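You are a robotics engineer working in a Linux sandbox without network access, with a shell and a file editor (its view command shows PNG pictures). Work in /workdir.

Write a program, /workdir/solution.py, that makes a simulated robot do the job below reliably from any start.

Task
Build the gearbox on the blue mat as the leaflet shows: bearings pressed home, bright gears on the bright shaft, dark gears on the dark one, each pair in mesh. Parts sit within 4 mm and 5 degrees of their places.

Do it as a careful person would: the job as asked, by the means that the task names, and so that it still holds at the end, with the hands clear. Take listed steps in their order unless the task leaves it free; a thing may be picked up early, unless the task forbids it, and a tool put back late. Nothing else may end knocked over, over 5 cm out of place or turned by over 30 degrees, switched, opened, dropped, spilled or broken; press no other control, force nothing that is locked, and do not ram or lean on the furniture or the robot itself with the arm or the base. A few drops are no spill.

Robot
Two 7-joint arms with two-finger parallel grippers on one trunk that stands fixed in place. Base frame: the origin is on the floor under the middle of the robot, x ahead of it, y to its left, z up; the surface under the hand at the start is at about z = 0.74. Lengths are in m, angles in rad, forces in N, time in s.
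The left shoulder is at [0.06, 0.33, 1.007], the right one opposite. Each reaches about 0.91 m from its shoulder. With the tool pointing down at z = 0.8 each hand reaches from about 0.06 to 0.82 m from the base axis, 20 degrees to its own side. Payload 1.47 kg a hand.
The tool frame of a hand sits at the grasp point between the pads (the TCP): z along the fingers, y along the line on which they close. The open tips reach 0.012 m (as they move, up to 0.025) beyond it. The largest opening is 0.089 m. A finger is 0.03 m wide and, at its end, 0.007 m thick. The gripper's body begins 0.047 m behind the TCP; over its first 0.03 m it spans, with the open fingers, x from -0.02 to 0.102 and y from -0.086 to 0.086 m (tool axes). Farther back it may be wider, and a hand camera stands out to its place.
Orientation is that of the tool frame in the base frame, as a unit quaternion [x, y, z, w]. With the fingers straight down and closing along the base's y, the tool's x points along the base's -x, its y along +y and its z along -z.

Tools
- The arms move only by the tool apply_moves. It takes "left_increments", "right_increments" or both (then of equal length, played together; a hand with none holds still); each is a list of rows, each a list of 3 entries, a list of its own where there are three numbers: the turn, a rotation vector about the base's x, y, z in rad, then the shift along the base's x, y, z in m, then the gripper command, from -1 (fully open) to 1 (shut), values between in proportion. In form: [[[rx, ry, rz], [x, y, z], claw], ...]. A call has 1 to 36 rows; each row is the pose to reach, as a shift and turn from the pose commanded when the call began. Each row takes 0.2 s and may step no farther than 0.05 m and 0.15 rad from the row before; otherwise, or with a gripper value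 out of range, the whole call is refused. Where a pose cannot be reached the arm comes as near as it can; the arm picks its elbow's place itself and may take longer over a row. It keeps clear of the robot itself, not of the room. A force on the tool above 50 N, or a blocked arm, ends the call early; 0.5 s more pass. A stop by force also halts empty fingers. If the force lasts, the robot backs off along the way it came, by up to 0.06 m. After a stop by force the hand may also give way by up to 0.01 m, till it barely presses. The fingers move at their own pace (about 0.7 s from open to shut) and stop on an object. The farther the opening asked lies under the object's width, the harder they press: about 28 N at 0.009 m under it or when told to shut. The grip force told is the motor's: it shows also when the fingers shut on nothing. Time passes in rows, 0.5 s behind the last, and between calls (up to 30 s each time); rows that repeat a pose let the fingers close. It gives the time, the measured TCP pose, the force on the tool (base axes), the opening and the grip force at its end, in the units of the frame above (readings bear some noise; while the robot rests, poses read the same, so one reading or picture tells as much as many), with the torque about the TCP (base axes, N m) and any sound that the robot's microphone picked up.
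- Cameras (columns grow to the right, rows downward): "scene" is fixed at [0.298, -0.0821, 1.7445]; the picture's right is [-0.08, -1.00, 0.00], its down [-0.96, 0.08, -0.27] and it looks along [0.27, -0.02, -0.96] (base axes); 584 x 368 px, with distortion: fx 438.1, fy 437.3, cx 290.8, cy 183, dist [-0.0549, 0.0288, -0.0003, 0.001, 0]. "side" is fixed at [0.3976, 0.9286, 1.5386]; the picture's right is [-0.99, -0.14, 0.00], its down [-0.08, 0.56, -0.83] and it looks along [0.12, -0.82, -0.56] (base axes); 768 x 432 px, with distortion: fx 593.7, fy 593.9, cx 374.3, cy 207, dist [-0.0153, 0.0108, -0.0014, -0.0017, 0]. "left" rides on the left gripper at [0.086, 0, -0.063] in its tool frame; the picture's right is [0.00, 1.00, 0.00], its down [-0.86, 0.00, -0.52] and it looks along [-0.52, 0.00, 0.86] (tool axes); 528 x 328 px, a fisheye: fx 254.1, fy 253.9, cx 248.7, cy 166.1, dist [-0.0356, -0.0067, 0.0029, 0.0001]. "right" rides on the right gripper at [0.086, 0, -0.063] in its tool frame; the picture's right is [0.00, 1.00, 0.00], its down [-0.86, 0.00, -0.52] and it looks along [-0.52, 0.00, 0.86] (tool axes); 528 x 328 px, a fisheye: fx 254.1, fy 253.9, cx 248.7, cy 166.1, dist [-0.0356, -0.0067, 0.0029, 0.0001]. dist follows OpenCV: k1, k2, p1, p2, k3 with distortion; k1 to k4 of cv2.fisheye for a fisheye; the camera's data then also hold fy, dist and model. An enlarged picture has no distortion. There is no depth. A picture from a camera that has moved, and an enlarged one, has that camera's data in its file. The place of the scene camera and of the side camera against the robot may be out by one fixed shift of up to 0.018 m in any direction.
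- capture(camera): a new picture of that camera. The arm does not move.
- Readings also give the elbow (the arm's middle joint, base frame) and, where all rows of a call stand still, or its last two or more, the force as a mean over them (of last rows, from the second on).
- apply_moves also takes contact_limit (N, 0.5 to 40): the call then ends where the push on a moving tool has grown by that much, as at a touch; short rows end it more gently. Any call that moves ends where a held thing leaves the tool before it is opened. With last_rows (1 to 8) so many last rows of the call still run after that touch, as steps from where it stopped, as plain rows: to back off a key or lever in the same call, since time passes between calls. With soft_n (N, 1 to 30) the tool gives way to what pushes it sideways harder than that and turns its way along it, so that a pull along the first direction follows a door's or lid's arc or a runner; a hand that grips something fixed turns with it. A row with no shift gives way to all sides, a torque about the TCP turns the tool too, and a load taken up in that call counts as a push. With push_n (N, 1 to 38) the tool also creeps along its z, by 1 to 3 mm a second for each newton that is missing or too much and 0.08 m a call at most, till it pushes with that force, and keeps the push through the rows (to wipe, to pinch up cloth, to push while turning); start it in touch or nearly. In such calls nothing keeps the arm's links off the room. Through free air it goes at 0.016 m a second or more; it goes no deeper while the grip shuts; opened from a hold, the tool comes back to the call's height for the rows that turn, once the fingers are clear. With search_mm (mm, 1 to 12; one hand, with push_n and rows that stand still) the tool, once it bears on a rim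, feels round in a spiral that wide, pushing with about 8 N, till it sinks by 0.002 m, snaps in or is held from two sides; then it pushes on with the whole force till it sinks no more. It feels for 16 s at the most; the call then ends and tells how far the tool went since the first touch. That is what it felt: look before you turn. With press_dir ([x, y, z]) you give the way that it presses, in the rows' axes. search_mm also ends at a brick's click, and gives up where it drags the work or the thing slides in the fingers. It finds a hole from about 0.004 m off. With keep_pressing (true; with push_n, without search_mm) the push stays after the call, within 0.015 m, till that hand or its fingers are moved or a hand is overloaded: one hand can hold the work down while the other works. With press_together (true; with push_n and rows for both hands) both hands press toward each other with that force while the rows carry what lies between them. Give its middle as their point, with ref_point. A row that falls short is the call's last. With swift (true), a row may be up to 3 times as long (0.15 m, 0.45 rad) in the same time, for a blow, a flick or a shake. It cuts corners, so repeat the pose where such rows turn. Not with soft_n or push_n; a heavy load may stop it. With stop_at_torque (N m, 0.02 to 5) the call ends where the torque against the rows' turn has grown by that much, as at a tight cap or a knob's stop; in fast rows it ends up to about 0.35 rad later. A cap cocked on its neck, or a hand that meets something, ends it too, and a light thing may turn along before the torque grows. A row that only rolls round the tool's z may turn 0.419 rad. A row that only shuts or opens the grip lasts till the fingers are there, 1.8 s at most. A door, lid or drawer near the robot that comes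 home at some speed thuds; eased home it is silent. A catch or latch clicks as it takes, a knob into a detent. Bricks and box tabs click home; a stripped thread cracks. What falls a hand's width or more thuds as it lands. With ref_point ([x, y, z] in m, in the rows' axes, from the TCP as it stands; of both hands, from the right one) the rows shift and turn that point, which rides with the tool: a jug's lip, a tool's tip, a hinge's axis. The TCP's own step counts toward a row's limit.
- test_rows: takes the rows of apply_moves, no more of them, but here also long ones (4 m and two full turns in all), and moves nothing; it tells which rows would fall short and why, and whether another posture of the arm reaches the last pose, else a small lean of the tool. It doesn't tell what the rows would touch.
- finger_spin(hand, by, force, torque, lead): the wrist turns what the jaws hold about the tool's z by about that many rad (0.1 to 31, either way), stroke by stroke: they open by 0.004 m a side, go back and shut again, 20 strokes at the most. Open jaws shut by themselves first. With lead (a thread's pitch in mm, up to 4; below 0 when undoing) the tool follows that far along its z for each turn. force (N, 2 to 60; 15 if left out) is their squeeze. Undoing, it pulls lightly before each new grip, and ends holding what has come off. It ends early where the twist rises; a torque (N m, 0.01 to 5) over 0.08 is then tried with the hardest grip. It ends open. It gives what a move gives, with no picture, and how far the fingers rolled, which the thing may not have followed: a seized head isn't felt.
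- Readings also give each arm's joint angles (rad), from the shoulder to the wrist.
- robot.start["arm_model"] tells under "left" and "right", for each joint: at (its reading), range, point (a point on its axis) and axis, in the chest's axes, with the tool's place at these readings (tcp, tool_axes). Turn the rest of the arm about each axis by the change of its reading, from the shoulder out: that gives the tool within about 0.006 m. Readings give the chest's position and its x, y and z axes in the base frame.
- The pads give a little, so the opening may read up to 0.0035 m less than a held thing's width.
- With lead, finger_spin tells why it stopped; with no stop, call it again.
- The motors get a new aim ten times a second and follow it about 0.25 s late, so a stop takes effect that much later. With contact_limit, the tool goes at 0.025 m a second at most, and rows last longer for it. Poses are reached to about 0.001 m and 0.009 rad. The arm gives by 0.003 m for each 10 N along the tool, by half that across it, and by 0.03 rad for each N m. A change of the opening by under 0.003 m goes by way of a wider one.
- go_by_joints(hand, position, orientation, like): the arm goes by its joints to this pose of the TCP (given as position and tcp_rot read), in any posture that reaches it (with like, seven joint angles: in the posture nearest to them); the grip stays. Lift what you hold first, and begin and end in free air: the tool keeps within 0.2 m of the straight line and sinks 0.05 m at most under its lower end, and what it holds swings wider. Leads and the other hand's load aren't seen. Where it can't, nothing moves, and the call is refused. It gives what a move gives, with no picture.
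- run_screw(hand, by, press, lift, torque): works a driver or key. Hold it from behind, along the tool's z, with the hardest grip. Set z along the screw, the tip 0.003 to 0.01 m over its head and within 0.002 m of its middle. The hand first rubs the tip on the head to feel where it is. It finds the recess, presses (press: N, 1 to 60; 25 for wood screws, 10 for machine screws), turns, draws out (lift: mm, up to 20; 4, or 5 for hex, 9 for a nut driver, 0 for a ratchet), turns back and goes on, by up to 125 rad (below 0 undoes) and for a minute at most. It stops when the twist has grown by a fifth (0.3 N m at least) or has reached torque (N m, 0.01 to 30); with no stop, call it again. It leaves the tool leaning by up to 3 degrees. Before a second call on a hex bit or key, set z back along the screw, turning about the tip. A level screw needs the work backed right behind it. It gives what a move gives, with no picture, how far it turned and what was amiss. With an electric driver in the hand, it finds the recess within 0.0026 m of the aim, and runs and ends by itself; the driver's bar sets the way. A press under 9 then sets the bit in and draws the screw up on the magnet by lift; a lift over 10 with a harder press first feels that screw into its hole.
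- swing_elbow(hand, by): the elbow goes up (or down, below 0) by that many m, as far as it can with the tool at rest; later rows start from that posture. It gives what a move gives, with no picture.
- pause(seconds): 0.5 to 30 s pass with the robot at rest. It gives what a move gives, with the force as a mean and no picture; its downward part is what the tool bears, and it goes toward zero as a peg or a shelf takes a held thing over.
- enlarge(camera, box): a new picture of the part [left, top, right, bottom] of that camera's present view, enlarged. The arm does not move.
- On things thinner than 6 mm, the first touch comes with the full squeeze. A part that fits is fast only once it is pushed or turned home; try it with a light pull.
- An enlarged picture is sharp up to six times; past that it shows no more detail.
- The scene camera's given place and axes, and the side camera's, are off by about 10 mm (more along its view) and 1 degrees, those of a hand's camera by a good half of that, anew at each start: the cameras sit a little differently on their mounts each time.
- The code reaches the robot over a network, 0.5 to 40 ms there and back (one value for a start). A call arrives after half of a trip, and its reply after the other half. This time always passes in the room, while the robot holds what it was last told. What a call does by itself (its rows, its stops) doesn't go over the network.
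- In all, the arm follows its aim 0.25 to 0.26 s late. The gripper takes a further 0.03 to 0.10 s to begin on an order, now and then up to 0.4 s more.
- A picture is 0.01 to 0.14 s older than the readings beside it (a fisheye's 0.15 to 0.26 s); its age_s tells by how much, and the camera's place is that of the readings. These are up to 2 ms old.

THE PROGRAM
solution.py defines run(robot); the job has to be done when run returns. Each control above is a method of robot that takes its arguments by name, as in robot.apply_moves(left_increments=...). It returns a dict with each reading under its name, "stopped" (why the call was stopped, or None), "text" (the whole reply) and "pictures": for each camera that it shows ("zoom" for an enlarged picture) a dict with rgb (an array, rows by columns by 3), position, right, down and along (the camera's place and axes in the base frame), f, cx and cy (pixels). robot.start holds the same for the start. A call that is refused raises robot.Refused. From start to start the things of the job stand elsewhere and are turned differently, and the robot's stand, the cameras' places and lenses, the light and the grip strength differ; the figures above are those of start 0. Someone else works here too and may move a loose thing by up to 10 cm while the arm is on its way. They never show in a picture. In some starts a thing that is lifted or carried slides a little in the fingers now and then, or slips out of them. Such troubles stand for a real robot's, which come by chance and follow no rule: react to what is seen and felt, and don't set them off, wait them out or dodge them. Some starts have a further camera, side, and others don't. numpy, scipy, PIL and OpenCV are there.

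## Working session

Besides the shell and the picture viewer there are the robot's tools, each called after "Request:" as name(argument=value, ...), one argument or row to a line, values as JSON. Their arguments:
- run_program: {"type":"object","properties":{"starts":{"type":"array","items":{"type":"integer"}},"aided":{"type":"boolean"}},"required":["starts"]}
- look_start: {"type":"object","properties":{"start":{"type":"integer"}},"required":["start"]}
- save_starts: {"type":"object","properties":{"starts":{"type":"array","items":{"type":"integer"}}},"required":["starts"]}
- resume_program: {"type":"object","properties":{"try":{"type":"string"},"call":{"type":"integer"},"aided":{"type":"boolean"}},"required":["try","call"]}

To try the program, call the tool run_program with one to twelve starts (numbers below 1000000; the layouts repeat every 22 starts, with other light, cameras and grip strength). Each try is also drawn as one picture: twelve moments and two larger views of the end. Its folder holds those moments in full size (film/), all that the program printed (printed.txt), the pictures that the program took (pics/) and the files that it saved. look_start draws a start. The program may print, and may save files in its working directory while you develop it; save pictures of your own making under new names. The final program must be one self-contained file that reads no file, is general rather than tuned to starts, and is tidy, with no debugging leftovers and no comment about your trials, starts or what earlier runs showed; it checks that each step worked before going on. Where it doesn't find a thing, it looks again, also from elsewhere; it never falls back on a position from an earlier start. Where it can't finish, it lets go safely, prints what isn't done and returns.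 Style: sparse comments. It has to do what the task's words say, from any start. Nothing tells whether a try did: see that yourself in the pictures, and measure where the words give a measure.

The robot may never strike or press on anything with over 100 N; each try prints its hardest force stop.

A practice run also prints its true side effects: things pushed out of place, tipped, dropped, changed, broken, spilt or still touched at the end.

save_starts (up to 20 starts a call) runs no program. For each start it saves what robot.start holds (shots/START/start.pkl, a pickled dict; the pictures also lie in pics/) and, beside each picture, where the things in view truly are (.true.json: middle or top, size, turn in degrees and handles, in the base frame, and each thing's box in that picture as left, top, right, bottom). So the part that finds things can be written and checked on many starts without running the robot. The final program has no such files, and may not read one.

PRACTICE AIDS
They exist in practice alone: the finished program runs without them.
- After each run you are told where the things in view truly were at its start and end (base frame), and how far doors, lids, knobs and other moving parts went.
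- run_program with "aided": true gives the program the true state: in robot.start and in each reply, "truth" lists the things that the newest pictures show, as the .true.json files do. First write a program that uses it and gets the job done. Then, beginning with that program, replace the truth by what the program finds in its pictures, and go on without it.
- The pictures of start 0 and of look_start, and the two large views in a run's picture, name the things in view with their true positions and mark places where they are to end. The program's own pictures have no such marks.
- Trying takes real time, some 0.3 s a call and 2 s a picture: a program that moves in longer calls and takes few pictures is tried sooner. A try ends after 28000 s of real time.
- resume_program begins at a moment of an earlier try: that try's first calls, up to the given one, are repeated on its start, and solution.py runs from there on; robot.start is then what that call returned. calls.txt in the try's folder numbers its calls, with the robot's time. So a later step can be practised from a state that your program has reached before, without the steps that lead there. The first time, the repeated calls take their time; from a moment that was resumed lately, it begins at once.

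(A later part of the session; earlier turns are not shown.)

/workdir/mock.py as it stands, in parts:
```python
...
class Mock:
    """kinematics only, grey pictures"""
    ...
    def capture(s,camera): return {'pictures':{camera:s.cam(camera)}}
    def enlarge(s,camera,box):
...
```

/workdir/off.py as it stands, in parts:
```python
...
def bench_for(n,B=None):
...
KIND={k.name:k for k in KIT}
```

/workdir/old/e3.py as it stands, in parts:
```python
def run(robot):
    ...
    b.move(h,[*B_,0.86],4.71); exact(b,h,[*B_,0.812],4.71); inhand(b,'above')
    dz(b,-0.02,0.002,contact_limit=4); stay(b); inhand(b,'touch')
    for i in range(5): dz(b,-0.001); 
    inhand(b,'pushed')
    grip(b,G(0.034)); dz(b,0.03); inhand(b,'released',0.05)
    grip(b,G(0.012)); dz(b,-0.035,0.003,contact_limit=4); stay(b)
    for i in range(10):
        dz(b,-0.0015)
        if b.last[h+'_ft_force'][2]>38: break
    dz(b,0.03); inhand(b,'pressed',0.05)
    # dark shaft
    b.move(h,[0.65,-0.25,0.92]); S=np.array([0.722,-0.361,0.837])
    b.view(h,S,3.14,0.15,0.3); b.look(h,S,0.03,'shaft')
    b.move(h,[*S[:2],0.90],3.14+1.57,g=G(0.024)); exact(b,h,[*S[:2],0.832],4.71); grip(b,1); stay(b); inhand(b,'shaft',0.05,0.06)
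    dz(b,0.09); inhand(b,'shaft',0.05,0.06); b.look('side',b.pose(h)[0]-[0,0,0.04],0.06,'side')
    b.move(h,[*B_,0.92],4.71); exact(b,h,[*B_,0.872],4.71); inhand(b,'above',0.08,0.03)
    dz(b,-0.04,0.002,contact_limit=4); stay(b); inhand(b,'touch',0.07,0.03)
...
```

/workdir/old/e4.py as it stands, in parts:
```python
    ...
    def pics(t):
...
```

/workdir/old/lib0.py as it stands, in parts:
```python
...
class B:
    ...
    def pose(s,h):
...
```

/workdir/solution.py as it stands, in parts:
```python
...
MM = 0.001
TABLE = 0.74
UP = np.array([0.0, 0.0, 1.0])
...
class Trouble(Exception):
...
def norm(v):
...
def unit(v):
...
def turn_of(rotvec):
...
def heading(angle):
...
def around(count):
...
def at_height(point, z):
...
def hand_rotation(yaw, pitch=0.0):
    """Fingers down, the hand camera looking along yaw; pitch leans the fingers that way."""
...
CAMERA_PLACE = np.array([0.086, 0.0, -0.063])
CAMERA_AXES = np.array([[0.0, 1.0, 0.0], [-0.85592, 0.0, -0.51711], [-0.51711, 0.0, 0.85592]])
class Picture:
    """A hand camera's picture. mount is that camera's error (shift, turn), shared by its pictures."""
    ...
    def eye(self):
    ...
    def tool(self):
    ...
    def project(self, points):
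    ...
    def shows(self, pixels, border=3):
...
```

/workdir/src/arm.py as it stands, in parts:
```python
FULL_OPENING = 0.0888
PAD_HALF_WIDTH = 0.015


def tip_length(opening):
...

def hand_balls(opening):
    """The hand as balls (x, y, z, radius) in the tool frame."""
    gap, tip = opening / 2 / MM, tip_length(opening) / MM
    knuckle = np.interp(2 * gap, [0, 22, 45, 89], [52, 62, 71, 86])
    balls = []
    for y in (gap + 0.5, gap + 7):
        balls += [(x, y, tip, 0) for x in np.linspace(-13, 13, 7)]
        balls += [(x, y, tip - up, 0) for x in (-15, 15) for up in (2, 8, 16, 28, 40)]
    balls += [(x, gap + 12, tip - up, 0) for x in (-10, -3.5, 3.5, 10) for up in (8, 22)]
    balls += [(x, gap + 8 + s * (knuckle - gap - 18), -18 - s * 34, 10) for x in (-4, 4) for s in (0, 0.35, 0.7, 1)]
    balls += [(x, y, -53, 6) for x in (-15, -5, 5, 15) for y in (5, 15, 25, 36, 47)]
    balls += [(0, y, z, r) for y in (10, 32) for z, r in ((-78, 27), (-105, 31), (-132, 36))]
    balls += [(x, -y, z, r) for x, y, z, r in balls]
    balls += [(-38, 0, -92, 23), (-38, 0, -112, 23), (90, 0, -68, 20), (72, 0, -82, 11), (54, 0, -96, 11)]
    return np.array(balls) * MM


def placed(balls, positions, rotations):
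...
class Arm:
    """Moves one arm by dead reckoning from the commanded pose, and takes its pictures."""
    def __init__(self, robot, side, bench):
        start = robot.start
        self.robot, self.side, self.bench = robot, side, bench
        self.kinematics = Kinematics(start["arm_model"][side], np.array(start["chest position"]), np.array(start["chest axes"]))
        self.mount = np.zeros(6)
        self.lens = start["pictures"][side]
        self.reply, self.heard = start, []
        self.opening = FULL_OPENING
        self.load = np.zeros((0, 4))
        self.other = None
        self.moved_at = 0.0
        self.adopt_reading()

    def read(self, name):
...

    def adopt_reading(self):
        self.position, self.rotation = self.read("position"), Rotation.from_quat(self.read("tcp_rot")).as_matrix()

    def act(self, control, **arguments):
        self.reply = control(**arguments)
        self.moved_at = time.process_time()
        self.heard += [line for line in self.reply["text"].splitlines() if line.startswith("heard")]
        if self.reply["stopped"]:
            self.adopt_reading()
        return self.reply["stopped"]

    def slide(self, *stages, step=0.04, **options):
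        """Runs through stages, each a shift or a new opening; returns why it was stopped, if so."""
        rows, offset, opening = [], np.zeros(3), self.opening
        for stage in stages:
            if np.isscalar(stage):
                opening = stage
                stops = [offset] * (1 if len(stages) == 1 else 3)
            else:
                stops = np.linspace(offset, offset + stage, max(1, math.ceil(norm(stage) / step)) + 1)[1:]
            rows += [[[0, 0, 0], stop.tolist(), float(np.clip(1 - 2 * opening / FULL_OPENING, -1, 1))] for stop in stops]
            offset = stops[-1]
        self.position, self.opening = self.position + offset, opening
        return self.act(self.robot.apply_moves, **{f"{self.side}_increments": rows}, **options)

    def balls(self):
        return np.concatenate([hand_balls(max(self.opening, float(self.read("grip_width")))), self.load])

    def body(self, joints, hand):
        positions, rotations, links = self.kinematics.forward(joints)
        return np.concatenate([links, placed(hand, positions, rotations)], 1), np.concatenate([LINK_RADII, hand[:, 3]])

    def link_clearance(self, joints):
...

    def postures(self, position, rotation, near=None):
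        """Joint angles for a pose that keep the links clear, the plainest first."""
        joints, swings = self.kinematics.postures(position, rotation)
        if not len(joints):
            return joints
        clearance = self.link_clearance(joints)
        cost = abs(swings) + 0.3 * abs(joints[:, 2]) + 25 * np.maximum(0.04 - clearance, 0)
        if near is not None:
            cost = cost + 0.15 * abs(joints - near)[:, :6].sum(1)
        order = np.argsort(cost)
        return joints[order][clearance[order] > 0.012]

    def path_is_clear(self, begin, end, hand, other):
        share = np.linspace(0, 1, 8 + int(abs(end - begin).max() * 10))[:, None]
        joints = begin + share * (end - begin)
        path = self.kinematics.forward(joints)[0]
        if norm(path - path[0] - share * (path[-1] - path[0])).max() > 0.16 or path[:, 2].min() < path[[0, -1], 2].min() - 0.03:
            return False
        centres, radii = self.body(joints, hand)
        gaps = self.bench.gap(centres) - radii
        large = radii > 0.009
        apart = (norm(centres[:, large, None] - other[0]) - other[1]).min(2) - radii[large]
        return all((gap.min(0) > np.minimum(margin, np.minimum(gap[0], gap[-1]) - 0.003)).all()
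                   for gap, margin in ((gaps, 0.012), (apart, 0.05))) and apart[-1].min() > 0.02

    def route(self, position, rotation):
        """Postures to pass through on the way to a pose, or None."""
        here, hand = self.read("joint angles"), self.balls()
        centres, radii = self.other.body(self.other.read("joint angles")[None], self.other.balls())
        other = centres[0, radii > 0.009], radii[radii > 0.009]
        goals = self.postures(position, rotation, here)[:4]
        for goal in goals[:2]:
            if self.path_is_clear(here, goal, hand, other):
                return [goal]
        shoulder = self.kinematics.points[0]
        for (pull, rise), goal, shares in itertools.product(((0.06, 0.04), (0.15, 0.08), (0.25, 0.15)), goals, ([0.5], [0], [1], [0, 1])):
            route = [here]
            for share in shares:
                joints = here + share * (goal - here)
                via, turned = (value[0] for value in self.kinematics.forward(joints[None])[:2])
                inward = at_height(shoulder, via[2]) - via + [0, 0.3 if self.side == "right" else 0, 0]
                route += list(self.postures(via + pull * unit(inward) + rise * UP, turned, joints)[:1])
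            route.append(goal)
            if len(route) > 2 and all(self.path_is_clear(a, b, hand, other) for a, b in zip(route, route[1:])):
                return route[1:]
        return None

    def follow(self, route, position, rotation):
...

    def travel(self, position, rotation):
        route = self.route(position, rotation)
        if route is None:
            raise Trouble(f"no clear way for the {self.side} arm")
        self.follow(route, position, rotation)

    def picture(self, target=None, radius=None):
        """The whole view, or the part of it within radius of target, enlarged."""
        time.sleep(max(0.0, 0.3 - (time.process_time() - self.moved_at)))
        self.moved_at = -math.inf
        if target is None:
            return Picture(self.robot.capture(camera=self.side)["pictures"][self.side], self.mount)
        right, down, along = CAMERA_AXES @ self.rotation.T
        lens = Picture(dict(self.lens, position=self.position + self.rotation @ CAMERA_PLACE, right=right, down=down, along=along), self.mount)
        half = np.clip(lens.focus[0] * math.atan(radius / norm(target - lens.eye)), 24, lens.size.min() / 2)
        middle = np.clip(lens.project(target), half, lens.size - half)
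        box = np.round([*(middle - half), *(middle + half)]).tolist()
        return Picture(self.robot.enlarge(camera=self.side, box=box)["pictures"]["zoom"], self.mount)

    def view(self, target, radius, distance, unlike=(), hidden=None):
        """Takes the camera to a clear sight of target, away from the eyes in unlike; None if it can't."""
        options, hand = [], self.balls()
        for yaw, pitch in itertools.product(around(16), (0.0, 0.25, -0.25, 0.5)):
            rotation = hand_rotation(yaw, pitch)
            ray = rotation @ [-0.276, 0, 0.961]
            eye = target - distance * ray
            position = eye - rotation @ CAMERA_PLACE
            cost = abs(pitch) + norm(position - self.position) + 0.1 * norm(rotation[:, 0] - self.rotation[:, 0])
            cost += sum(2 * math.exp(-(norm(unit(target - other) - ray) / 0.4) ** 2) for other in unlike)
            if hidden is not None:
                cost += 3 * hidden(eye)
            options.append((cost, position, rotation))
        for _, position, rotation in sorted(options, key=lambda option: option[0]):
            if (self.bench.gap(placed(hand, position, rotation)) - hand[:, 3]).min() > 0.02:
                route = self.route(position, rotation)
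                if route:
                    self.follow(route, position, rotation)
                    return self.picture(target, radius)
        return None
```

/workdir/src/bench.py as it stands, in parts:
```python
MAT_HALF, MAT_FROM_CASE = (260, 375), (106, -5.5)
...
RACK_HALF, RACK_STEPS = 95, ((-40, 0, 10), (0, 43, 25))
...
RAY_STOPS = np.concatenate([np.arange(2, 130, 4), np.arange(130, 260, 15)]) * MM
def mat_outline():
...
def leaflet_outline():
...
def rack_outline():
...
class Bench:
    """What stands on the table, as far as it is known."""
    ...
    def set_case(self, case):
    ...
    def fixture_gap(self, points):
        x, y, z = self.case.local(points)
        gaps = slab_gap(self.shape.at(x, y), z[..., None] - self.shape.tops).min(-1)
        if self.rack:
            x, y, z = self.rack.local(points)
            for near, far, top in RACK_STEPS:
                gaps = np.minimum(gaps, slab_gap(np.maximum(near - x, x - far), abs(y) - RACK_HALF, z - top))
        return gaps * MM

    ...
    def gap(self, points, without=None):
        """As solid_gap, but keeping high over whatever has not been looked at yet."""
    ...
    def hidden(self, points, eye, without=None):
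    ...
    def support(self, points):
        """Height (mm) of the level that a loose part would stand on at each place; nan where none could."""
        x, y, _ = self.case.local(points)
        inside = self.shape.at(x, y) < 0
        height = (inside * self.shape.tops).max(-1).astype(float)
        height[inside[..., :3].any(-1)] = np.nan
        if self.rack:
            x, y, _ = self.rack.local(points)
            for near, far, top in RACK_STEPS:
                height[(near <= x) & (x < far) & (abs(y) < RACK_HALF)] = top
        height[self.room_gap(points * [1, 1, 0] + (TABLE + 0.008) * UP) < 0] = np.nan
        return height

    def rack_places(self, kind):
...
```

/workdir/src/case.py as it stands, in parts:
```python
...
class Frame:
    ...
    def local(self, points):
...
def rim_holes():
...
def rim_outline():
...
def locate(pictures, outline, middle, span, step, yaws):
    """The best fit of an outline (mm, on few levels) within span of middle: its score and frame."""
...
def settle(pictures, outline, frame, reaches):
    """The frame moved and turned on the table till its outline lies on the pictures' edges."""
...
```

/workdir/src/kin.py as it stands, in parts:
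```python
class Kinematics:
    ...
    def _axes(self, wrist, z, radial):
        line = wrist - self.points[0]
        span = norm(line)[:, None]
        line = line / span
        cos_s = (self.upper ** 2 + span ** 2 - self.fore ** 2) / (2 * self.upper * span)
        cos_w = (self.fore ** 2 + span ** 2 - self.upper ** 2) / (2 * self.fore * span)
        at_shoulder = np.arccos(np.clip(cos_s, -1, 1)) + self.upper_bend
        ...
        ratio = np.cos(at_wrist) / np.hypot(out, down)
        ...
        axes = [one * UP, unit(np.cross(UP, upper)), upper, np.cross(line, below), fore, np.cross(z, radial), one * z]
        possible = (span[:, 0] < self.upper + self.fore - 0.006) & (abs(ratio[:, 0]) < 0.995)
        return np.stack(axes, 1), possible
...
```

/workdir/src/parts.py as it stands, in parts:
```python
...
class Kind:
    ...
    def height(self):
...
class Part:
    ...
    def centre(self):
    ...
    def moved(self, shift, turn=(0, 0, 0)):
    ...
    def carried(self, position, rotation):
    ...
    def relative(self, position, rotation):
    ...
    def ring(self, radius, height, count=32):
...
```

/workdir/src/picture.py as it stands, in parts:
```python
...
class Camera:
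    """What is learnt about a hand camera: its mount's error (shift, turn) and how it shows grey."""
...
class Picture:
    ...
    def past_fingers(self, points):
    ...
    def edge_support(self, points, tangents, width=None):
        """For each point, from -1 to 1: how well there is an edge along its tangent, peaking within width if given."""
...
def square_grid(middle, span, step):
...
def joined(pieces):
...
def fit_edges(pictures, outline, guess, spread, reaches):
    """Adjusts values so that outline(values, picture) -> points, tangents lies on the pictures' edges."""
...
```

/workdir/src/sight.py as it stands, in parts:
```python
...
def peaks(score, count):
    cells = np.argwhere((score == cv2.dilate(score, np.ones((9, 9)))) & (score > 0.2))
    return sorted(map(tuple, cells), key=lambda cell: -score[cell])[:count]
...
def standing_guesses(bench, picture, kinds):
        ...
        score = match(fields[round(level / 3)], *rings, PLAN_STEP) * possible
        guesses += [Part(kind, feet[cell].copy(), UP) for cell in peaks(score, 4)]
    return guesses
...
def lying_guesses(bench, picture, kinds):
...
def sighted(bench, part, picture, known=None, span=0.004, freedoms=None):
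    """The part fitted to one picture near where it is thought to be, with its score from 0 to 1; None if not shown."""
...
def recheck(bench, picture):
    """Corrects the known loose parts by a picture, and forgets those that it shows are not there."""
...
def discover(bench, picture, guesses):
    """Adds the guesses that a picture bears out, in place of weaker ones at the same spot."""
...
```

View /workdir/tmp/m.png

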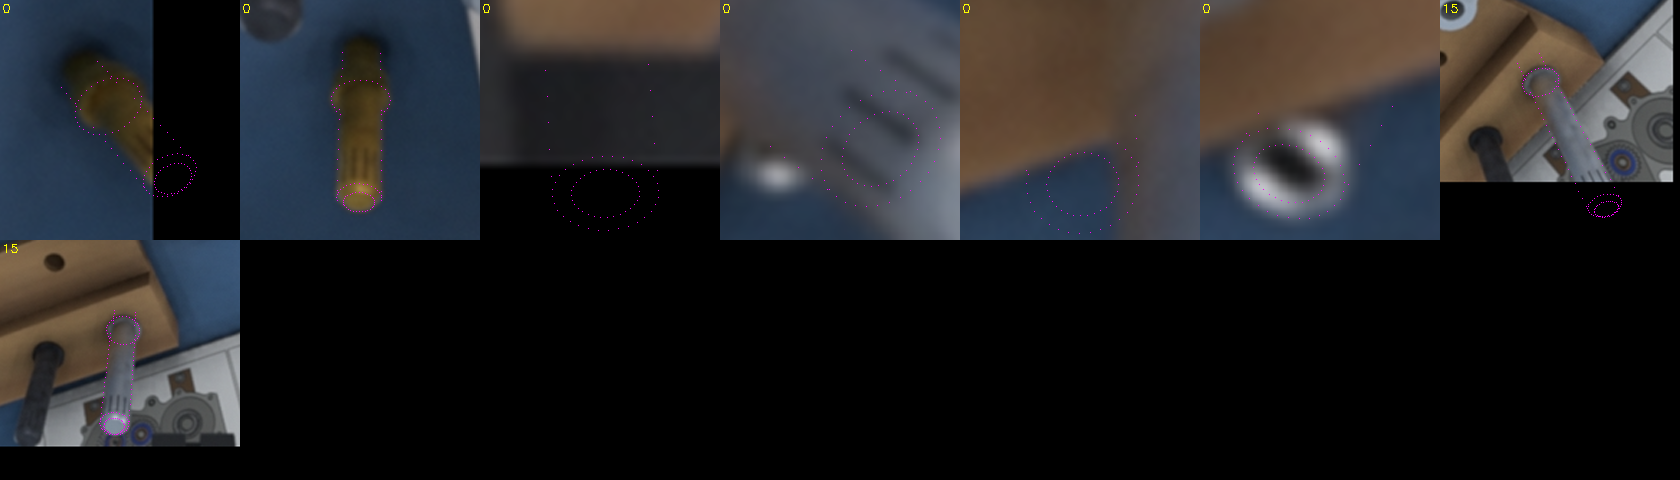

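```bash
cd /workdir; python - <<'E'
s=open('src/sight.py').read()
s=s.replace("for cell in peaks(score, 4)]","for cell in peaks(score, 16 if kind.slender else 4)]")
s=s.replace("(score > 0.2))","(score > 0.15))")
open('src/sight.py','w').write(s)
s=open('src/bench.py').read()
s=s.replace("inside = self.shape.at(x, y) < 0","inside = self.shape.at(x, y) < -2")
s=s.replace("height[(near <= x) & (x < far) & (abs(y) < RACK_HALF)] = top","height[(near + 3 <= x) & (x < far + 3 * (far == 0) - 3 * (far > 0)) & (abs(y) < RACK_HALF - 3)] = top")
s=s.replace('''            for near, far, top in RACK_STEPS:
                height[(near + 3 <= x) & (x < far + 3 * (far == 0) - 3 * (far > 0)) & (abs(y) < RACK_HALF - 3)] = top''','''            for near, _, top in RACK_STEPS:
                height[(near + 3 < x) & (x < RACK_STEPS[1][1] - 3) & (abs(y) < RACK_HALF - 3)] = top''')
open('src/bench.py','w').write(s)

s=open('src/arm.py').read()
s=s.replace("PAD_HALF_WIDTH = 0.015\n","")
s=s.replace("def hand_balls(opening):","@functools.lru_cache(maxsize=256)\ndef hand_balls(opening):")
s=s.replace('''        self.mount = np.zeros(6)
''','''        self.camera = Camera()
''').replace('''        self.load = np.zeros((0, 4))
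        self.other = None
''','''        self.held = None
        self.other = None
        self.calibrated = self.parked = False
        self.bias, self.skew = np.zeros(3), np.eye(3)
''')
s=s.replace('''    def adopt_reading(self):''','''    def pose(self):
        """The commanded pose, corrected by the last picture's own pose."""
        return self.position + self.bias, self.skew @ self.rotation

    def load(self):
        return self.held.carried(*self.pose())

    def adopt_reading(self):''')
s=s.replace('''        self.moved_at = time.process_time()
''','''        self.moved_at, self.parked = time.process_time(), False
''')
a=s.index('    def slide('); b=s.index('    def body(')
s=s[:a]+'''    def send(self, poses, **options):
        claw = float(np.clip(1 - 2 * self.opening / FULL_OPENING, -1, 1))
        rows = [[list(map(float, turn)), list(map(float, shift)), claw] for turn, shift in poses]
        self.position, self.rotation = self.position + poses[-1][1], turn_of(poses[-1][0]) @ self.rotation
        return self.act(self.robot.apply_moves, **{f"{self.side}_increments": rows}, **options)

    def slide(self, *legs, **options):
        """Runs along legs, each a shift or a (shift, row length); gives why it was stopped, if so."""
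        stops = [np.zeros(3)]
        for leg in legs:
            shift, step = leg if isinstance(leg, tuple) else (leg, 0.03)
            stops += list(np.linspace(stops[-1], stops[-1] + shift, max(1, math.ceil(norm(shift) / step)) + 1)[1:])
        return self.send([(np.zeros(3), stop) for stop in stops[1:]], **options)

    def set_opening(self, opening):
        if abs(opening - self.opening) > 1e-4:
            self.opening = opening
            self.slide(np.zeros(3))

    def balls(self):
        hand = hand_balls(round(max(self.opening, float(self.read("grip_width"))), 3))
        return hand if self.held is None else np.concatenate([hand, self.held.balls()])

'''+s[b:]
s=s.replace('''    def postures(self, position, rotation, near=None):
        """Joint angles for a pose that keep the links clear, the plainest first."""
        joints, swings = self.kinematics.postures(position, rotation)
        if not len(joints):
            return joints
        clearance = self.link_clearance(joints)
        cost = abs(swings) + 0.3 * abs(joints[:, 2]) + 25 * np.maximum(0.04 - clearance, 0)
        if near is not None:
            cost = cost + 0.15 * abs(joints - near)[:, :6].sum(1)
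        order = np.argsort(cost)
        return joints[order][clearance[order] > 0.012]
''','''    def postures(self, position, rotation, near=None, pull=0.15):
        """Joint angles for a pose that keep the links clear, the plainest first, and their costs."""
        joints, swings = self.kinematics.postures(position, rotation)
        if not len(joints):
            return joints, swings
        clearance = self.link_clearance(joints)
        cost = abs(swings) + 0.3 * abs(joints[:, 2]) + 25 * np.maximum(0.04 - clearance, 0) + np.maximum(abs(joints[:, 0]) - 1.7, 0)
        if near is not None:
            cost = cost + pull * abs(joints - near).sum(1)
        order = [index for index in np.argsort(cost) if clearance[index] > 0.012]
        return joints[order], cost[order]

    def stroke(self, position, rotation, rise):
        """A posture at a pose from which the tool can go straight up by rise, and its cost; or None."""
        low, costs = self.postures(position, rotation)
        high = self.postures(position + rise * UP, rotation)[0] if len(low) else ()
        for joints, cost in zip(low, costs):
            if len(high) and abs(high - joints).max(1).min() < 0.15 + 4 * rise:
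                return joints, cost
        return None
''')
s=s.replace("    def route(self, position, rotation):","    def route(self, position, rotation, like=None):")
s=s.replace("goals = self.postures(position, rotation, here)[:4]","goals = (self.postures(position, rotation, here) if like is None else self.postures(position, rotation, like, 3))[0][:3]")
s=s.replace('''        for (pull, rise), goal, shares in itertools.product(((0.06, 0.04), (0.15, 0.08), (0.25, 0.15)), goals, ([0.5], [0], [1], [0, 1])):
''','''        detours = (0, 0.06), (0.05, 0.08), (0.03, 0.15), (0.15, 0.1), (0.25, 0.15)
        for shares, (pull, rise), goal in itertools.product(([0.5], [0], [1], [0, 1], [0, 0.5, 1]), detours, goals[:2]):
''')
s=s.replace("rise * UP, turned, joints)[:1])","rise * UP, turned, joints, 1)[0][:1])")
s=s.replace('''    def travel(self, position, rotation):
        route = self.route(position, rotation)''','''    def travel(self, position, rotation, like=None):
        route = self.route(position, rotation, like)''')
s=s.replace("and apart[-1].min() > 0.02","and apart[-1].min() > 0.02 and gaps[-1].min() > 0")
a=s.index('    def picture(')
s=s[:a]+'''    def picture(self, target=None, radius=None):
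        """The whole view, or the part of it within radius of target, enlarged."""
        time.sleep(max(0.0, 0.3 - (time.process_time() - self.moved_at)))
        self.moved_at = -math.inf
        if target is None:
            data = self.robot.capture(camera=self.side)["pictures"][self.side]
        else:
            right, down, along = CAMERA_AXES @ self.rotation.T
            lens = Picture(dict(self.lens, position=self.position + self.rotation @ CAMERA_PLACE, right=right, down=down, along=along), self.camera)
            half = np.clip(lens.focus[0] * math.atan(radius / norm(target - lens.eye)), 24, lens.size.min() / 2)
            middle = np.clip(lens.project(target), half, lens.size - half)
            data = self.robot.enlarge(camera=self.side, box=np.round([*(middle - half), *(middle + half)]).tolist())["pictures"]["zoom"]
        picture = Picture(data, self.camera, float(self.read("grip_width")))
        position, rotation = picture.tool()
        self.bias, self.skew = position - self.position, rotation @ self.rotation.T
        return picture

    def view(self, target, radius, distance, unlike=(), without=None, pitches=(0.0, -0.25, 0.25, 0.5)):
        """Takes the camera to a clear sight of target, away from the eyes in unlike; None if it can't."""
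        hand, yaws = self.balls(), around(16) + 0.2
        rotations = np.concatenate([hand_rotation(yaws, pitch) for pitch in pitches])
        rays = rotations @ [-0.276, 0, 0.961]
        eyes = target - distance * rays
        positions = eyes - rotations @ CAMERA_PLACE
        costs = 3 * (1 + rays[:, 2]) + norm(positions - self.position) + 0.1 * norm(rotations[..., 0] - self.rotation[:, 0])
        costs += sum(1.5 * np.exp(-(norm(unit(target - other) - rays) / 0.4) ** 2) for other in unlike)
        costs += 3 * self.bench.hidden(target + 0.007 * heading(around(4))[:, None], eyes, without).mean(0)
        clear = (self.bench.gap(placed(hand, positions, rotations)) - hand[:, 3]).min(1) > 0.02
        options = []
        for index in np.argsort(costs):
            if clear[index] and len(options) < 8:
                options += [(costs[index] + 0.5 * cost, index) for cost in self.postures(positions[index], rotations[index])[1][:1]]
        for _, index in sorted(options)[:4]:
            route = self.route(positions[index], rotations[index])
            if route:
                self.follow(route, positions[index], rotations[index])
                return self.picture(target, radius)
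        return None
'''
open('src/arm.py','w').write(s)
E
cat > src/plan.py <<'E'
YAWS = around(48)
RELEASE = 0.0045


@dataclass
class Stroke:
    """A pose that the tool goes straight down to."""
    cost: float
    position: np.ndarray
    rotation: np.ndarray
    joints: np.ndarray
    rise: float
    opening: float
    drop: float = 0.0


@dataclass
class Plan:
    cost: float
    arm: Arm
    width: float
    pick: Stroke
    place: Stroke
    target: Part


def clearances(bench, positions, rotations, hand, heights, without=None):
    """For each pose and each height over it: the least gap between the hand and anything else."""
    centres = placed(hand, positions, rotations)[:, None] + heights[:, None, None] * UP
    return (bench.gap(centres, without) - hand[:, 3] - 0.002 * (hand[:, 3] > 0)).min(-1)


def tightness(gaps):
    return 2.5 * np.clip(1 - gaps / 0.005, 0, 1) ** 2


def best_stroke(arm, costs, positions, rotations, rise, limit):
    """The cheapest of these poses that the arm can work at: its cost, index and posture."""
    best = limit, None, None
    for index in np.argsort(costs):
        if costs[index] >= best[0]:
            break
        stroke = arm.stroke(positions[index], rotations[index], rise)
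        if stroke and costs[index] + 0.6 * stroke[1] < best[0]:
            best = costs[index] + 0.6 * stroke[1], index, stroke[0]
    return best


def grips(part):
    """Ways to take a part: cost, width, opening, pitch, yaws, and a point of the pads with the place it goes to."""
    kind, ways = part.kind, []
    for (rank, (radius, bite)), (fine, margin) in itertools.product(enumerate(kind.holds), enumerate((0.01, 0.0055, 0.0035))):
        width = 2 * radius * MM
        base, tip = 0.3 * rank + 0.5 * fine ** 2, tip_length(width)
        if part.upright or not kind.slender:
            for pitch, shift in itertools.product((0, 0.12, 0.25, 0.4, 0.55, 0.7), (0, 4, -4, 8, -8)):
                if bite - (14 - shift) * math.sin(pitch) > 1.3:
                    ways += [(base + 1.6 * pitch + 0.006 * shift ** 2, width, width + margin, sign * pitch, YAWS,
                              np.array([sign * shift * MM, 0, tip]), part.at(bite)) for sign in ((1, -1) if pitch else (1,))]
        else:
            yaw, floor = math.atan2(part.axis[1], part.axis[0]), part.at(kind.height / 2)[2] - kind.radius * MM
            for pitch, along in itertools.product((-1.05, -0.9, -0.75, -0.6, 0.45, 0.6), (0, 6, 11)):
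                if bite + along < kind.height - 2:
                    ways.append((base + abs(abs(pitch) - 0.85) + 0.03 * abs(along - 6), width, width + margin + 0.004, pitch,
                                 np.array([yaw + math.pi * (pitch > 0)]), np.array([math.copysign(0.014, pitch), 0, tip]),
                                 at_height(part.at(bite + along), floor + 0.002)))
    return sorted(ways, key=lambda way: way[0])


def plan_place(arm, held, width, target, most_drop, limit=9.0, near=None):
    """How to lower a held part to target; it may have to be let go up to most_drop above."""
    bench = arm.bench
    rotations = hand_rotation(YAWS, math.atan2(-held.axis[0], -held.axis[2]))
    positions = target.foot - rotations @ held.foot
    hand = np.concatenate([hand_balls(width + RELEASE), hand_balls(width)[:42]])
    heights = np.array([0, 1.5, 3, 4.5, 6, 7.5, 9, 11, 14, 20, 30, 45, 65, 90]) * MM
    gaps = np.minimum.accumulate(clearances(bench, positions, rotations, hand, heights)[:, ::-1], 1)[:, ::-1]
    options = np.where(gaps[:, :7] > 0.0006, heights[:7] * 120 + 0.5 * tightness(gaps[:, 3:10]), np.inf)
    options[:, heights[:7] > most_drop] = np.inf
    drops, costs = heights[options.argmin(1)], options.min(1)
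    if near is not None:
        costs += 0.08 * norm(rotations[..., 0] - near[:, 0])
    rise = max(bench.skyline(target.foot) + 0.018 - target.foot[2], 0.045)
    cost, index, joints = best_stroke(arm, costs, positions, rotations, rise, limit)
    if index is None:
        return None
    return Stroke(cost, positions[index], rotations[index], joints, rise, width + RELEASE, drops[index])


def plan_move(arm, part, target, most_drop, most_lean, limit=9.0):
    """The best way for an arm to take a part and bring it to target, or None."""
    bench, best, places = arm.bench, None, {}
    for base, width, opening, pitch, yaws, point, goal in grips(part):
        if base >= limit:
            break
        rotations = hand_rotation(yaws, pitch)
        positions = goal - rotations @ point
        held = part.relative(positions[0], rotations[0])
        rise = max(0.045, part.at(part.kind.height)[2] + 0.018 - goal[2])
        within = arm.kinematics.in_reach(positions, rotations)
        key = (width, *held.foot.round(4), *held.axis.round(3))
        if math.acos(min(-held.axis[2], 1)) > most_lean or not within.any() or places.get(key, True) is None:
            continue
        positions, rotations = positions[within], rotations[within]
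        hand = np.concatenate([hand_balls(opening), hand_balls(width)[:42]])
        gaps = clearances(bench, positions, rotations, hand, np.array([0, 0.005, 0.018, 0.032, rise]), part)
        costs = np.where(gaps.min(1) > 0.0007, base + tightness(gaps[:, 1:].min(1)), np.inf)
        if costs.min() >= limit:
            continue
        eyes = positions + rise * UP + rotations @ CAMERA_PLACE
        costs += 0.8 * bench.hidden(part.ring(*part.kind.marks[0], 6)[0][:, None], eyes, part).mean(0)
        costs += 0.05 * norm(rotations[..., 0] - arm.rotation[:, 0])
        cost, index, joints = best_stroke(arm, costs, positions, rotations, rise, limit)
        if index is None:
            continue
        if key not in places:
            places[key] = plan_place(arm, held, width, target, most_drop, limit - base, rotations[index])
        place = places[key]
        if place and cost + place.cost < limit:
            best = Plan(cost + place.cost, arm, width, Stroke(cost, positions[index], rotations[index], joints, rise, opening), place, target)
            limit = best.cost - 0.25
    return best
E
python - <<'E'
s=open('/workdir/src/kin.py').read()
s=s.replace('''    def postures(self, position''','''    def in_reach(self, positions, rotations):
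        return norm(positions - self.hand * rotations[..., 2] - self.points[0]) < self.upper + self.fore + self.offset

    def postures(self, position''').replace("self.upper + self.fore - 0.006","self.upper + self.fore - 0.008")
open('/workdir/src/kin.py','w').write(s)
s=open('/workdir/src/bench.py').read()
s+='''
    def skyline(self, point):
        """The top of what stands in the case, for a point in it; else of the table."""
        if self.shape.at(*self.case.local(point)[:2])[1] > 0:
            return self.case.pose[2]
        return max([self.case.spot((0, 0), RIM)[2]] + [part.at(part.kind.height)[2] for part in self.fitted])

    def free_spot(self, kind):
        """Where to stand a part down, in easy reach of both arms."""
        if kind in (BRIGHT_SHAFT, DARK_SHAFT):
            return max(self.rack_places(kind), key=lambda place: min([norm(place.foot - part.foot) for part in self.loose] + [0.09]))
        middle = self.case.spot((-115, 60))
        cells = square_grid(middle, 0.16, 0.01).reshape(-1, 3)
        cells = cells[(self.mat.local(cells)[0] > -MAT_HALF[0] - 50) & (self.support(cells) == 0)]
        room = np.min([self.fixture_gap(cells + 0.008 * UP)] + [part.gap(cells + 0.008 * UP) for part in self.loose], 0)
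        return Part(kind, cells[(np.minimum(room - kind.radius * MM, 0.04) - 0.08 * norm(cells - middle)).argmax()], UP)
'''
open('/workdir/src/bench.py','w').write(s)
E
cat > src/job.py <<'E'
@dataclass(frozen=True)
class Step:
    """One part's place in mm: its foot when home, where it enters, and how far it may sink by itself."""
    kind: Kind
    place: tuple
    foot: float
    mouth: float
    drop: float


def gear_pair(level):
    return [Step(BRIGHT_GEARS[level], BRIGHT_SEAT, 45 + 12 * level, 124, 9), Step(DARK_GEARS[level], DARK_SEAT, 45 + 12 * level, 114, 9)]


STEPS = [Step(BEARING, BRIGHT_SEAT, 32, 38, 7.5), Step(BEARING, DARK_SEAT, 32, 38, 7.5),
         Step(BRIGHT_SHAFT, BRIGHT_SEAT, 22, 42, 3), Step(DARK_SHAFT, DARK_SEAT, 22, 42, 3), Step(SPINDLE, SPINDLE_HOLE, 22, 38, 6),
         *gear_pair(0), Step(PINION, SPINDLE_HOLE, 45, 84, 9), *gear_pair(1), *gear_pair(2), *gear_pair(3),
         Step(COLLAR, BRIGHT_SEAT, 93, 124, 6), Step(COLLAR, DARK_SEAT, 93, 114, 6), Step(DRUM, DRUM_HOLE, 22, 38, 6),
         *(Step(DOWEL, hole, 45, RIM, 3) for hole in DOWEL_HOLES)]
PARKS = {"left": (np.array([0.3, 0.45, 1.05]), hand_rotation(1.0)), "right": (np.array([0.36, -0.27, 1.03]), hand_rotation(3.5))}
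OVERVIEWS = ((0.5, -0.25, 6.0), (0.5, 0.05, 0.2), (0.4, -0.1, 0.3), (0.55, -0.1, 3.0), (0.5, -0.2, 1.6))


class Job:
    def __init__(self, robot):
        self.bench = Bench()
        self.right, self.left = Arm(robot, "right", self.bench), Arm(robot, "left", self.bench)
        self.right.other, self.left.other = self.left, self.right
        self.todo = list(STEPS)
        self.recent = []

    # ---- getting to know the bench

    def park(self, arm):
        if not arm.parked:
            arm.travel(*PARKS[arm.side])
            arm.parked = True

    def use(self, arm):
        self.park(arm.other)
        if not arm.calibrated:
            self.calibrate(arm)
        return arm

    def calibrate(self, arm):
        bench, pictures = self.bench, []
        arm.set_opening(0.0)
        for _ in range(7):
            picture = arm.view(bench.case.spot((15, -2), RIM + 3), 0.13, 0.28, [each.eye for each in pictures])
            pictures += [picture] if picture else []
            if len(pictures) >= (4 if arm is self.right else 3):
                case, fits = calibrate(pictures, bench.case)
                trace("calibrated", arm.side, case.pose * 1e3, fits, arm.camera.mount * 1e3)
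                pictures = [each for each, count in zip(pictures, fits) if count >= 6]
                if len(pictures) == len(fits):
                    arm.calibrated = True
                    if arm is self.right:
                        bench.set_case(case)
                        self.recent = pictures
                    return
        raise Trouble(f"the {arm.side} camera could not be matched to the case")

    def find_bench(self):
        bench, arm, pictures, best = self.bench, self.right, [], (0, None)
        self.park(self.left)
        arm.set_opening(0.0)
        for x, y, yaw in OVERVIEWS:
            arm.travel(np.array([x, y, 1.12]), hand_rotation(yaw, 0.1))
            pictures.append(arm.picture())
            if best[0] < 0.35:
                best = max(best, locate(pictures[-1:], rim_outline(), np.array([0.62, -0.1, TABLE]), 0.4, 0.002, around(90)), key=lambda fit: fit[0])
            if len(pictures) > 1 and best[0] > 0.35:
                break
        if best[0] < 0.25:
            raise Trouble("the case was not found")
        bench.set_case(best[1])
        self.calibrate(arm)
        bench.mat = settle(pictures, mat_outline(), bench.mat, (6, 4, 2))
        bench.leaflet = settle(pictures, leaflet_outline(), bench.leaflet, (8, 5, 3, 2))
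        score, rack = locate(pictures, rack_outline(), bench.mat.pose, 0.4, 0.002, around(90))
        bench.rack = settle(pictures, rack_outline(), rack, (2, 1.5))
        picture = arm.view(bench.rack.spot((0, 0), 28), 0.14, 0.36)
        if picture:
            bench.rack = settle([picture], rack_outline(), bench.rack, (6, 3, 2))
            self.recent.append(picture)
        trace("bench", best[0], score, (bench.mat.pose - bench.case.pose) * 1e3, (bench.leaflet.pose - bench.case.pose) * 1e3, bench.rack.pose * 1e3)

    def wanted(self):
        return [step.kind for step in self.todo]

    def missing(self, kinds):
        found = [part.kind for part in self.bench.loose if part.sure]
        return [kind for kind in dict.fromkeys(kinds) if found.count(kind) < kinds.count(kind)]

    def observe(self, picture):
        recheck(self.bench, picture)
        discover(self.bench, picture, standing_guesses(self.bench, picture, list(dict.fromkeys(self.wanted()))))
        trace("loose", self.bench)

    def look(self, target, radius, distance, unlike=(), without=None, arms=None):
        for arm in arms or (self.right, self.left):
            for farther in (0, 0.07):
                if arm.kinematics.in_reach(target + (distance - 0.1) * UP, hand_rotation(around(16), 0.5)).any():
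                    picture = self.use(arm).view(target, radius, distance + farther, unlike, without)
                    if picture:
                        self.observe(picture)
                        return picture
        return None

    def look_at(self, part, arms=None):
        unlike = [] if part.sure else [eye for _, eye in part.sights]
        target = part.at(part.kind.height * (0.6 if part.kind.height > 40 else 1) + 1)
        return self.look(target, 0.095, 0.23 + 0.0004 * part.kind.height, unlike, part, arms)

    def search(self, kinds, focus=None, most_views=30):
        """Looks over the table, first round focus, till all of these kinds are found."""
        bench, pictures, doubted = self.bench, [], []
        cells = square_grid(bench.mat.spot((-100, 0)), 0.42, 0.02)
        support = bench.support(cells)
        cells = cells + (np.nan_to_num(support)[..., None] + 14) * MM * UP
        ahead = -MAT_HALF[0] - bench.mat.local(cells)[0]
        interest = np.isfinite(support) * np.clip(1.2 - ahead / 180, 0, 1) * (abs(bench.mat.local(cells)[1]) < MAT_HALF[1] + 30)
        if focus is not None:
            interest *= 0.1 + np.exp(-(norm((cells - focus)[..., :2]) / 0.13) ** 2)
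        unseen = np.ones(interest.shape)

        def note(picture):
            pictures.append(picture)
            sight = picture.eye - cells
            shown = (interest > 0) & (norm(sight) < 0.5) & (unit(sight)[..., 2] > 0.65) & picture.past_fingers(cells)
            shown &= picture.shows(picture.project(cells), 30) & picture.shows(picture.project(cells + 0.05 * UP), 10)
            shown[shown] = ~bench.hidden(cells[shown], picture.eye)
            unseen[shown] *= 0.15

        for picture in self.recent:
            note(picture)
        self.recent, searched = [], 0
        for view in range(most_views):
            lacking = self.missing(kinds)
            if not lacking:
                return True
            open_share = (interest * unseen).sum() / interest.sum()
            if open_share < 0.2 or focus is not None:
                for picture in pictures[searched:]:
                    discover(bench, picture, lying_guesses(bench, picture, [kind for kind in lacking if kind.slender]))
                searched = len(pictures)
            doubts = [part for part in bench.loose if part.kind in lacking and not part.sure and doubted.count(part) < 2]
            trace("search", view, open_share, [kind.name for kind in lacking], len(doubts))
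            if doubts and (open_share < 0.2 or focus is not None or len(doubts) >= len(lacking)):
                doubted.append(max(doubts, key=lambda part: part.score))
                picture = self.look_at(doubted[-1])
            else:
                wide = open_share > 0.08 and focus is None
                gain = cv2.GaussianBlur(interest * unseen ** 2, (0, 0), 3.5 if wide else 2) * np.isfinite(support)
                target = cells[np.unravel_index((gain / (1 + norm(cells - self.right.position))).argmax(), gain.shape)]
                unseen *= 1 - 0.6 * np.exp(-(norm(cells - target) / 0.07) ** 2)
                unlike = [each.eye for each in pictures if norm(each.middle() - target) < 0.1]
                picture = self.look(target, 0.2 if wide else 0.14, 0.37 if wide else 0.3, unlike)
            if picture:
                note(picture)
        return not self.missing(kinds)

    # ---- handling a part

    def home(self, step):
        return Part(step.kind, self.bench.case.spot(step.place, step.foot), UP)

    def plan(self, part, step):
        """Straight to its place if that can be done well, else to a spot from which it can."""
        lean = 0.9 if part.kind.height > 40 else 0.3
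        best = plan_move(self.right, part, self.home(step), step.drop * MM, lean, 6.0)
        spot = self.bench.free_spot(part.kind)
        for arm, penalty in ((self.right, 2.0), (self.left, 3.0)):
            if norm(spot.foot - part.foot) > 0.02 and (best is None or best.cost > penalty):
                relay = plan_move(arm, part, spot, 0.0015, 1.2, best.cost - penalty if best else 9.0)
                best = replace(relay, cost=relay.cost + penalty) if relay else best
        return best

    def choose(self, step):
        """A part for the step, just looked at, and how to move it."""
        bench, focus = self.bench, None
        for _ in range(6):
            if not self.search([step.kind], focus):
                raise Trouble("it was not found")
            parts = [part for part in bench.loose if part.kind == step.kind and part.sure]
            part = min(parts, key=lambda each: norm(each.foot - self.home(step).foot) - each.score / 2 + self.failures.count(each))
            sights, focus = len(part.sights), part.foot
            picture = self.look_at(part, None if self.right.kinematics.in_reach(part.foot, hand_rotation(YAWS, 0.4)).any() else [self.left])
            self.recent = [picture] if picture else []
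            if part in bench.loose:
                plan = self.plan(part, step)
                trace("plan", part, plan, len(part.sights) - sights)
                if plan:
                    return part, plan
                self.failures.append(part)
                raise Trouble("there is no room to take hold of it")
        raise Trouble("it did not stay where it was seen")

    def pick(self, part, plan):
        arm, stroke, bench = self.use(plan.arm), plan.pick, self.bench
        planned = part.centre
        arm.set_opening(stroke.opening)
        arm.travel(stroke.position + stroke.rise * UP, stroke.rotation, stroke.joints)
        picture = arm.picture(part.centre, 0.03 + 0.0005 * part.kind.height)
        found = sighted(bench, part, picture, part)
        trace("hover", found, found and (found.centre - planned) * 1e3)
        if found and found.score < 0.2:
            bench.loose.remove(part)
            raise Trouble("it has been moved")
        if found:
            part.foot, part.axis = found.foot, found.axis
        shift = stroke.position + part.centre - planned - arm.pose()[0]
        free = max(-shift[2] - 0.03, 0) if part.kind.height < 40 else 0
        if arm.slide(at_height(shift, -free), (shift[2] + free) * UP, contact_limit=6):
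            trace("blocked", arm.pose()[0] - stroke.position)
            if arm.pose()[0][2] - stroke.position[2] > 0.002:
                arm.slide(0.04 * UP)
                raise Trouble("the fingers met something on the way down")
        held = part.relative(*arm.pose())
        arm.set_opening(max(plan.width - 0.01, 0))
        width = float(arm.read("grip_width"))
        trace("gripped", width * 1e3, plan.width * 1e3, held.foot * 1e3, arm.read("ft_force"))
        if not -0.0035 < width - plan.width < 0.002:
            arm.set_opening(stroke.opening)
            arm.slide(stroke.rise * UP)
            raise Trouble("the fingers did not close on it")
        bench.loose.remove(part)
        arm.held, arm.width = Part(part.kind, held.foot * [1, 0, 1], unit(held.axis * [1, 0, 1])), plan.width
        self.lift(arm, stroke.rise)

    def lift(self, arm, least):
        hand = arm.balls()
        for rise in (0.14, 0.1, 0.07, least):
            gaps = clearances(self.bench, arm.position[None], arm.rotation[None], hand, np.linspace(least, rise, 4))
            if rise <= least or (gaps.min() > min(0.01, gaps[0, 0] - 0.001) and arm.stroke(arm.position, arm.rotation, rise)):
                break
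        if arm.slide((0.006 * UP, 0.003), (max(rise, least) - 0.006) * UP):
            raise Trouble(f"the lift was stopped: {arm.reply['stopped']}")

    def check_load(self, arm, picture):
        """Measures how the part sits in the fingers."""
        load, (_, rotation) = arm.load(), arm.pose()
        x, y, z = rotation.T
        freedoms = np.array([[*(0.002 * x), 0, 0, 0], [*(0.002 * z), 0, 0, 0], [*(0.001 * y), 0, 0, 0], [0, 0, 0, *(0.03 * y)]])
        found = sighted(self.bench, load, picture, span=0, freedoms=freedoms)
        trace("load", found, found and (found.relative(*arm.pose()).foot - arm.held.foot) * 1e3, found and (found.axis - load.axis) @ rotation * 57.3)
        if float(arm.read("grip_width")) < arm.width - 0.005:
            raise Trouble("it slipped out of the fingers")

    def case_offset(self, arm, picture):
        """How far the case lies from where it is thought to be, as seen in this one picture."""
        points, tangents = self.bench.case.lay(*joined(rim_holes()))
        rays = points[:, None] + unit(picture.eye - points)[:, None] * RAY_STOPS[:, None]
        shown = picture.shows(picture.project(points), 8) & picture.past_fingers(points) & (arm.load().gap(rays).min(1) > 0.001)
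        shown &= ~self.bench.hidden(points, picture.eye)
        if shown.sum() < 40:
            return np.zeros(3)
        offset = fit_edges([picture], lambda shift, _: (points[shown] + shift, tangents[shown]), np.zeros(3), np.full(3, 0.001), (6, 3, 2))
        support = picture.edge_support(points[shown] + offset, tangents[shown], 0.0005).mean()
        trace("case offset", offset * 1e3, offset @ arm.rotation * 1e3, shown.sum(), support)
        return offset if support > 0.5 and norm(offset) < 0.003 else np.zeros(3)

    def lower(self, arm, goal, mouth, gentle):
        """Lowers the held part's foot to goal, slowly where it enters; gives how far it stopped short."""
        shift = goal - arm.load().foot
        before = min(arm.load().foot[2] - mouth - 0.002, -shift[2])
        slow = min(0.005, -shift[2] - max(before, 0))
        legs = [at_height(shift, -max(before, 0) / 2), -max(before, 0) / 2 * UP, (-slow * UP, 0.001), (shift[2] + max(before, 0) + slow) * UP]
        stopped = arm.slide(*legs, contact_limit=gentle)
        short = arm.load().foot[2] - goal[2]
        trace("lowered", stopped, short * 1e3, arm.read("ft_force") @ arm.rotation)
        if float(arm.read("grip_width")) < arm.width - 0.005:
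            raise Trouble("it slipped out of the fingers")
        return short

    def insert(self, arm, stroke, step):
        target = self.home(step)
        mouth = self.bench.case.spot(step.place, step.mouth)[2]
        arm.slide((mouth + 0.012 - arm.load().foot[2]) * UP)
        picture = arm.picture(at_height(target.foot, max(mouth, target.foot[2] + 0.02)), 0.085)
        self.check_load(arm, picture)
        offset = self.case_offset(arm, picture)
        goal, mouth = target.foot + offset + (stroke.drop or -0.0007) * UP, mouth + offset[2]
        short = self.lower(arm, goal, mouth, 3 if step.kind is DOWEL else 5)
        for _ in range(4):
            foot = arm.load().foot
            if short < 0.0025 or (step.kind is BEARING and foot[2] < mouth + 0.003):
                return
            if foot[2] > mouth - 0.0025:
                arm.send([(np.zeros(3), np.zeros(3))] * 2, push_n=10, search_mm=3, press_dir=[0, 0, -1])
                arm.adopt_reading()
                trace("searched", arm.reply["text"][:400], (arm.load().foot - foot) * 1e3)
                goal = at_height(arm.load().foot, goal[2])
            elif step.kind.teeth and short < 0.011:
                swing = 0.5 * math.pi / step.kind.teeth
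                turns = [angle * swing * UP for angle in (0.5, 1, 0.5, 0, -0.5, -1, -0.5, 0)]
                arm.send([(turn, -0.0004 * index * UP) for index, turn in enumerate(turns, 1)], ref_point=(foot - arm.pose()[0]).tolist())
                trace("twisted", arm.read("ft_force"))
            if arm.load().foot[2] > goal[2]:
                short = self.lower(arm, goal, 1.0, 10)
            else:
                short = 0
        raise Trouble("it would not go in")

    def release(self, arm, stroke):
        arm.set_opening(stroke.opening)
        arm.held = None
        arm.slide((0.004 * UP, 0.002), (stroke.position[2] + stroke.rise - 0.004 - arm.position[2]) * UP)

    def carry(self, arm, stroke):
        arm.travel(stroke.position + stroke.rise * UP, stroke.rotation, stroke.joints)

    def stand_down(self, arm, stroke, spot):
        self.carry(arm, stroke)
        picture = arm.picture(spot.foot + 0.03 * UP, 0.07)
        self.check_load(arm, picture)
        self.lower(arm, spot.foot - 0.001 * UP, spot.foot[2] + 0.002, 4)
        stood = replace(arm.load(), sights=((0.5, picture.eye + UP),) * 2)
        self.bench.loose.append(replace(stood, foot=at_height(stood.foot, spot.foot[2]), axis=UP))
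        self.release(arm, stroke)

    def press(self, place, top):
        """Presses on a bearing or its shaft with the shut finger tips; gives how far above top they stop."""
        arm, point = self.use(self.right), self.bench.case.spot(place, top)
        arm.set_opening(0.0)
        tip = Part(DOWEL, np.array([0, 0, tip_length(0) + 0.002]), -UP)
        stroke = plan_place(arm, tip, 0.0, Part(DOWEL, point, UP), 0, near=arm.rotation)
        if stroke is None:
            raise Trouble("there is no room to press")
        shift = stroke.position + stroke.rise * UP - arm.position
        if norm(shift) > 0.05 or norm(stroke.rotation[:, 0] - arm.rotation[:, 0]) + norm(stroke.rotation[:, 2] - arm.rotation[:, 2]) > 0.01:
            self.carry(arm, stroke)
        shift = point + tip_length(0) * UP - arm.pose()[0]
        arm.slide(at_height(shift, 0), (shift[2] + 0.012) * UP)
        arm.slide((-0.02 * UP, 0.002), contact_limit=16)
        high = arm.pose()[0][2] - tip_length(0) - point[2]
        trace("pressed", high * 1e3, arm.heard)
        arm.slide((stroke.rise - high) * UP)
        return high

    def seated(self, arm, step):
        """How far above its place the part is seen; None if it is not seen there."""
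        target = self.home(step)
        picture = arm.picture(target.at(step.kind.height), 0.05)
        up = np.array([[0, 0, 0.004, 0, 0, 0], [0, 0, 0, 0, 0, 0.001]])
        fits = [sighted(self.bench, target.moved(high * UP), picture, span=0, freedoms=up) for high in np.arange(0, 0.013, 0.002)]
        best = max((fit for fit in fits if fit), key=lambda fit: fit.score, default=None)
        trace("seated", best, best and (best.foot[2] - target.foot[2]) * 1e3)
        return best.foot[2] - target.foot[2] if best and best.score > 0.25 else None

    def attempt(self, step):
        """Moves the step's part once: to its place (True), or to where it can be taken better."""
        part, plan = self.choose(step)
        arm = plan.arm
        self.pick(part, plan)
        if norm(plan.target.foot - self.home(step).foot) > 1e-6:
            self.stand_down(arm, plan.place, plan.target)
            return False
        self.carry(arm, plan.place)
        self.insert(arm, plan.place, step)
        self.release(arm, plan.place)
        self.seated(arm, step)
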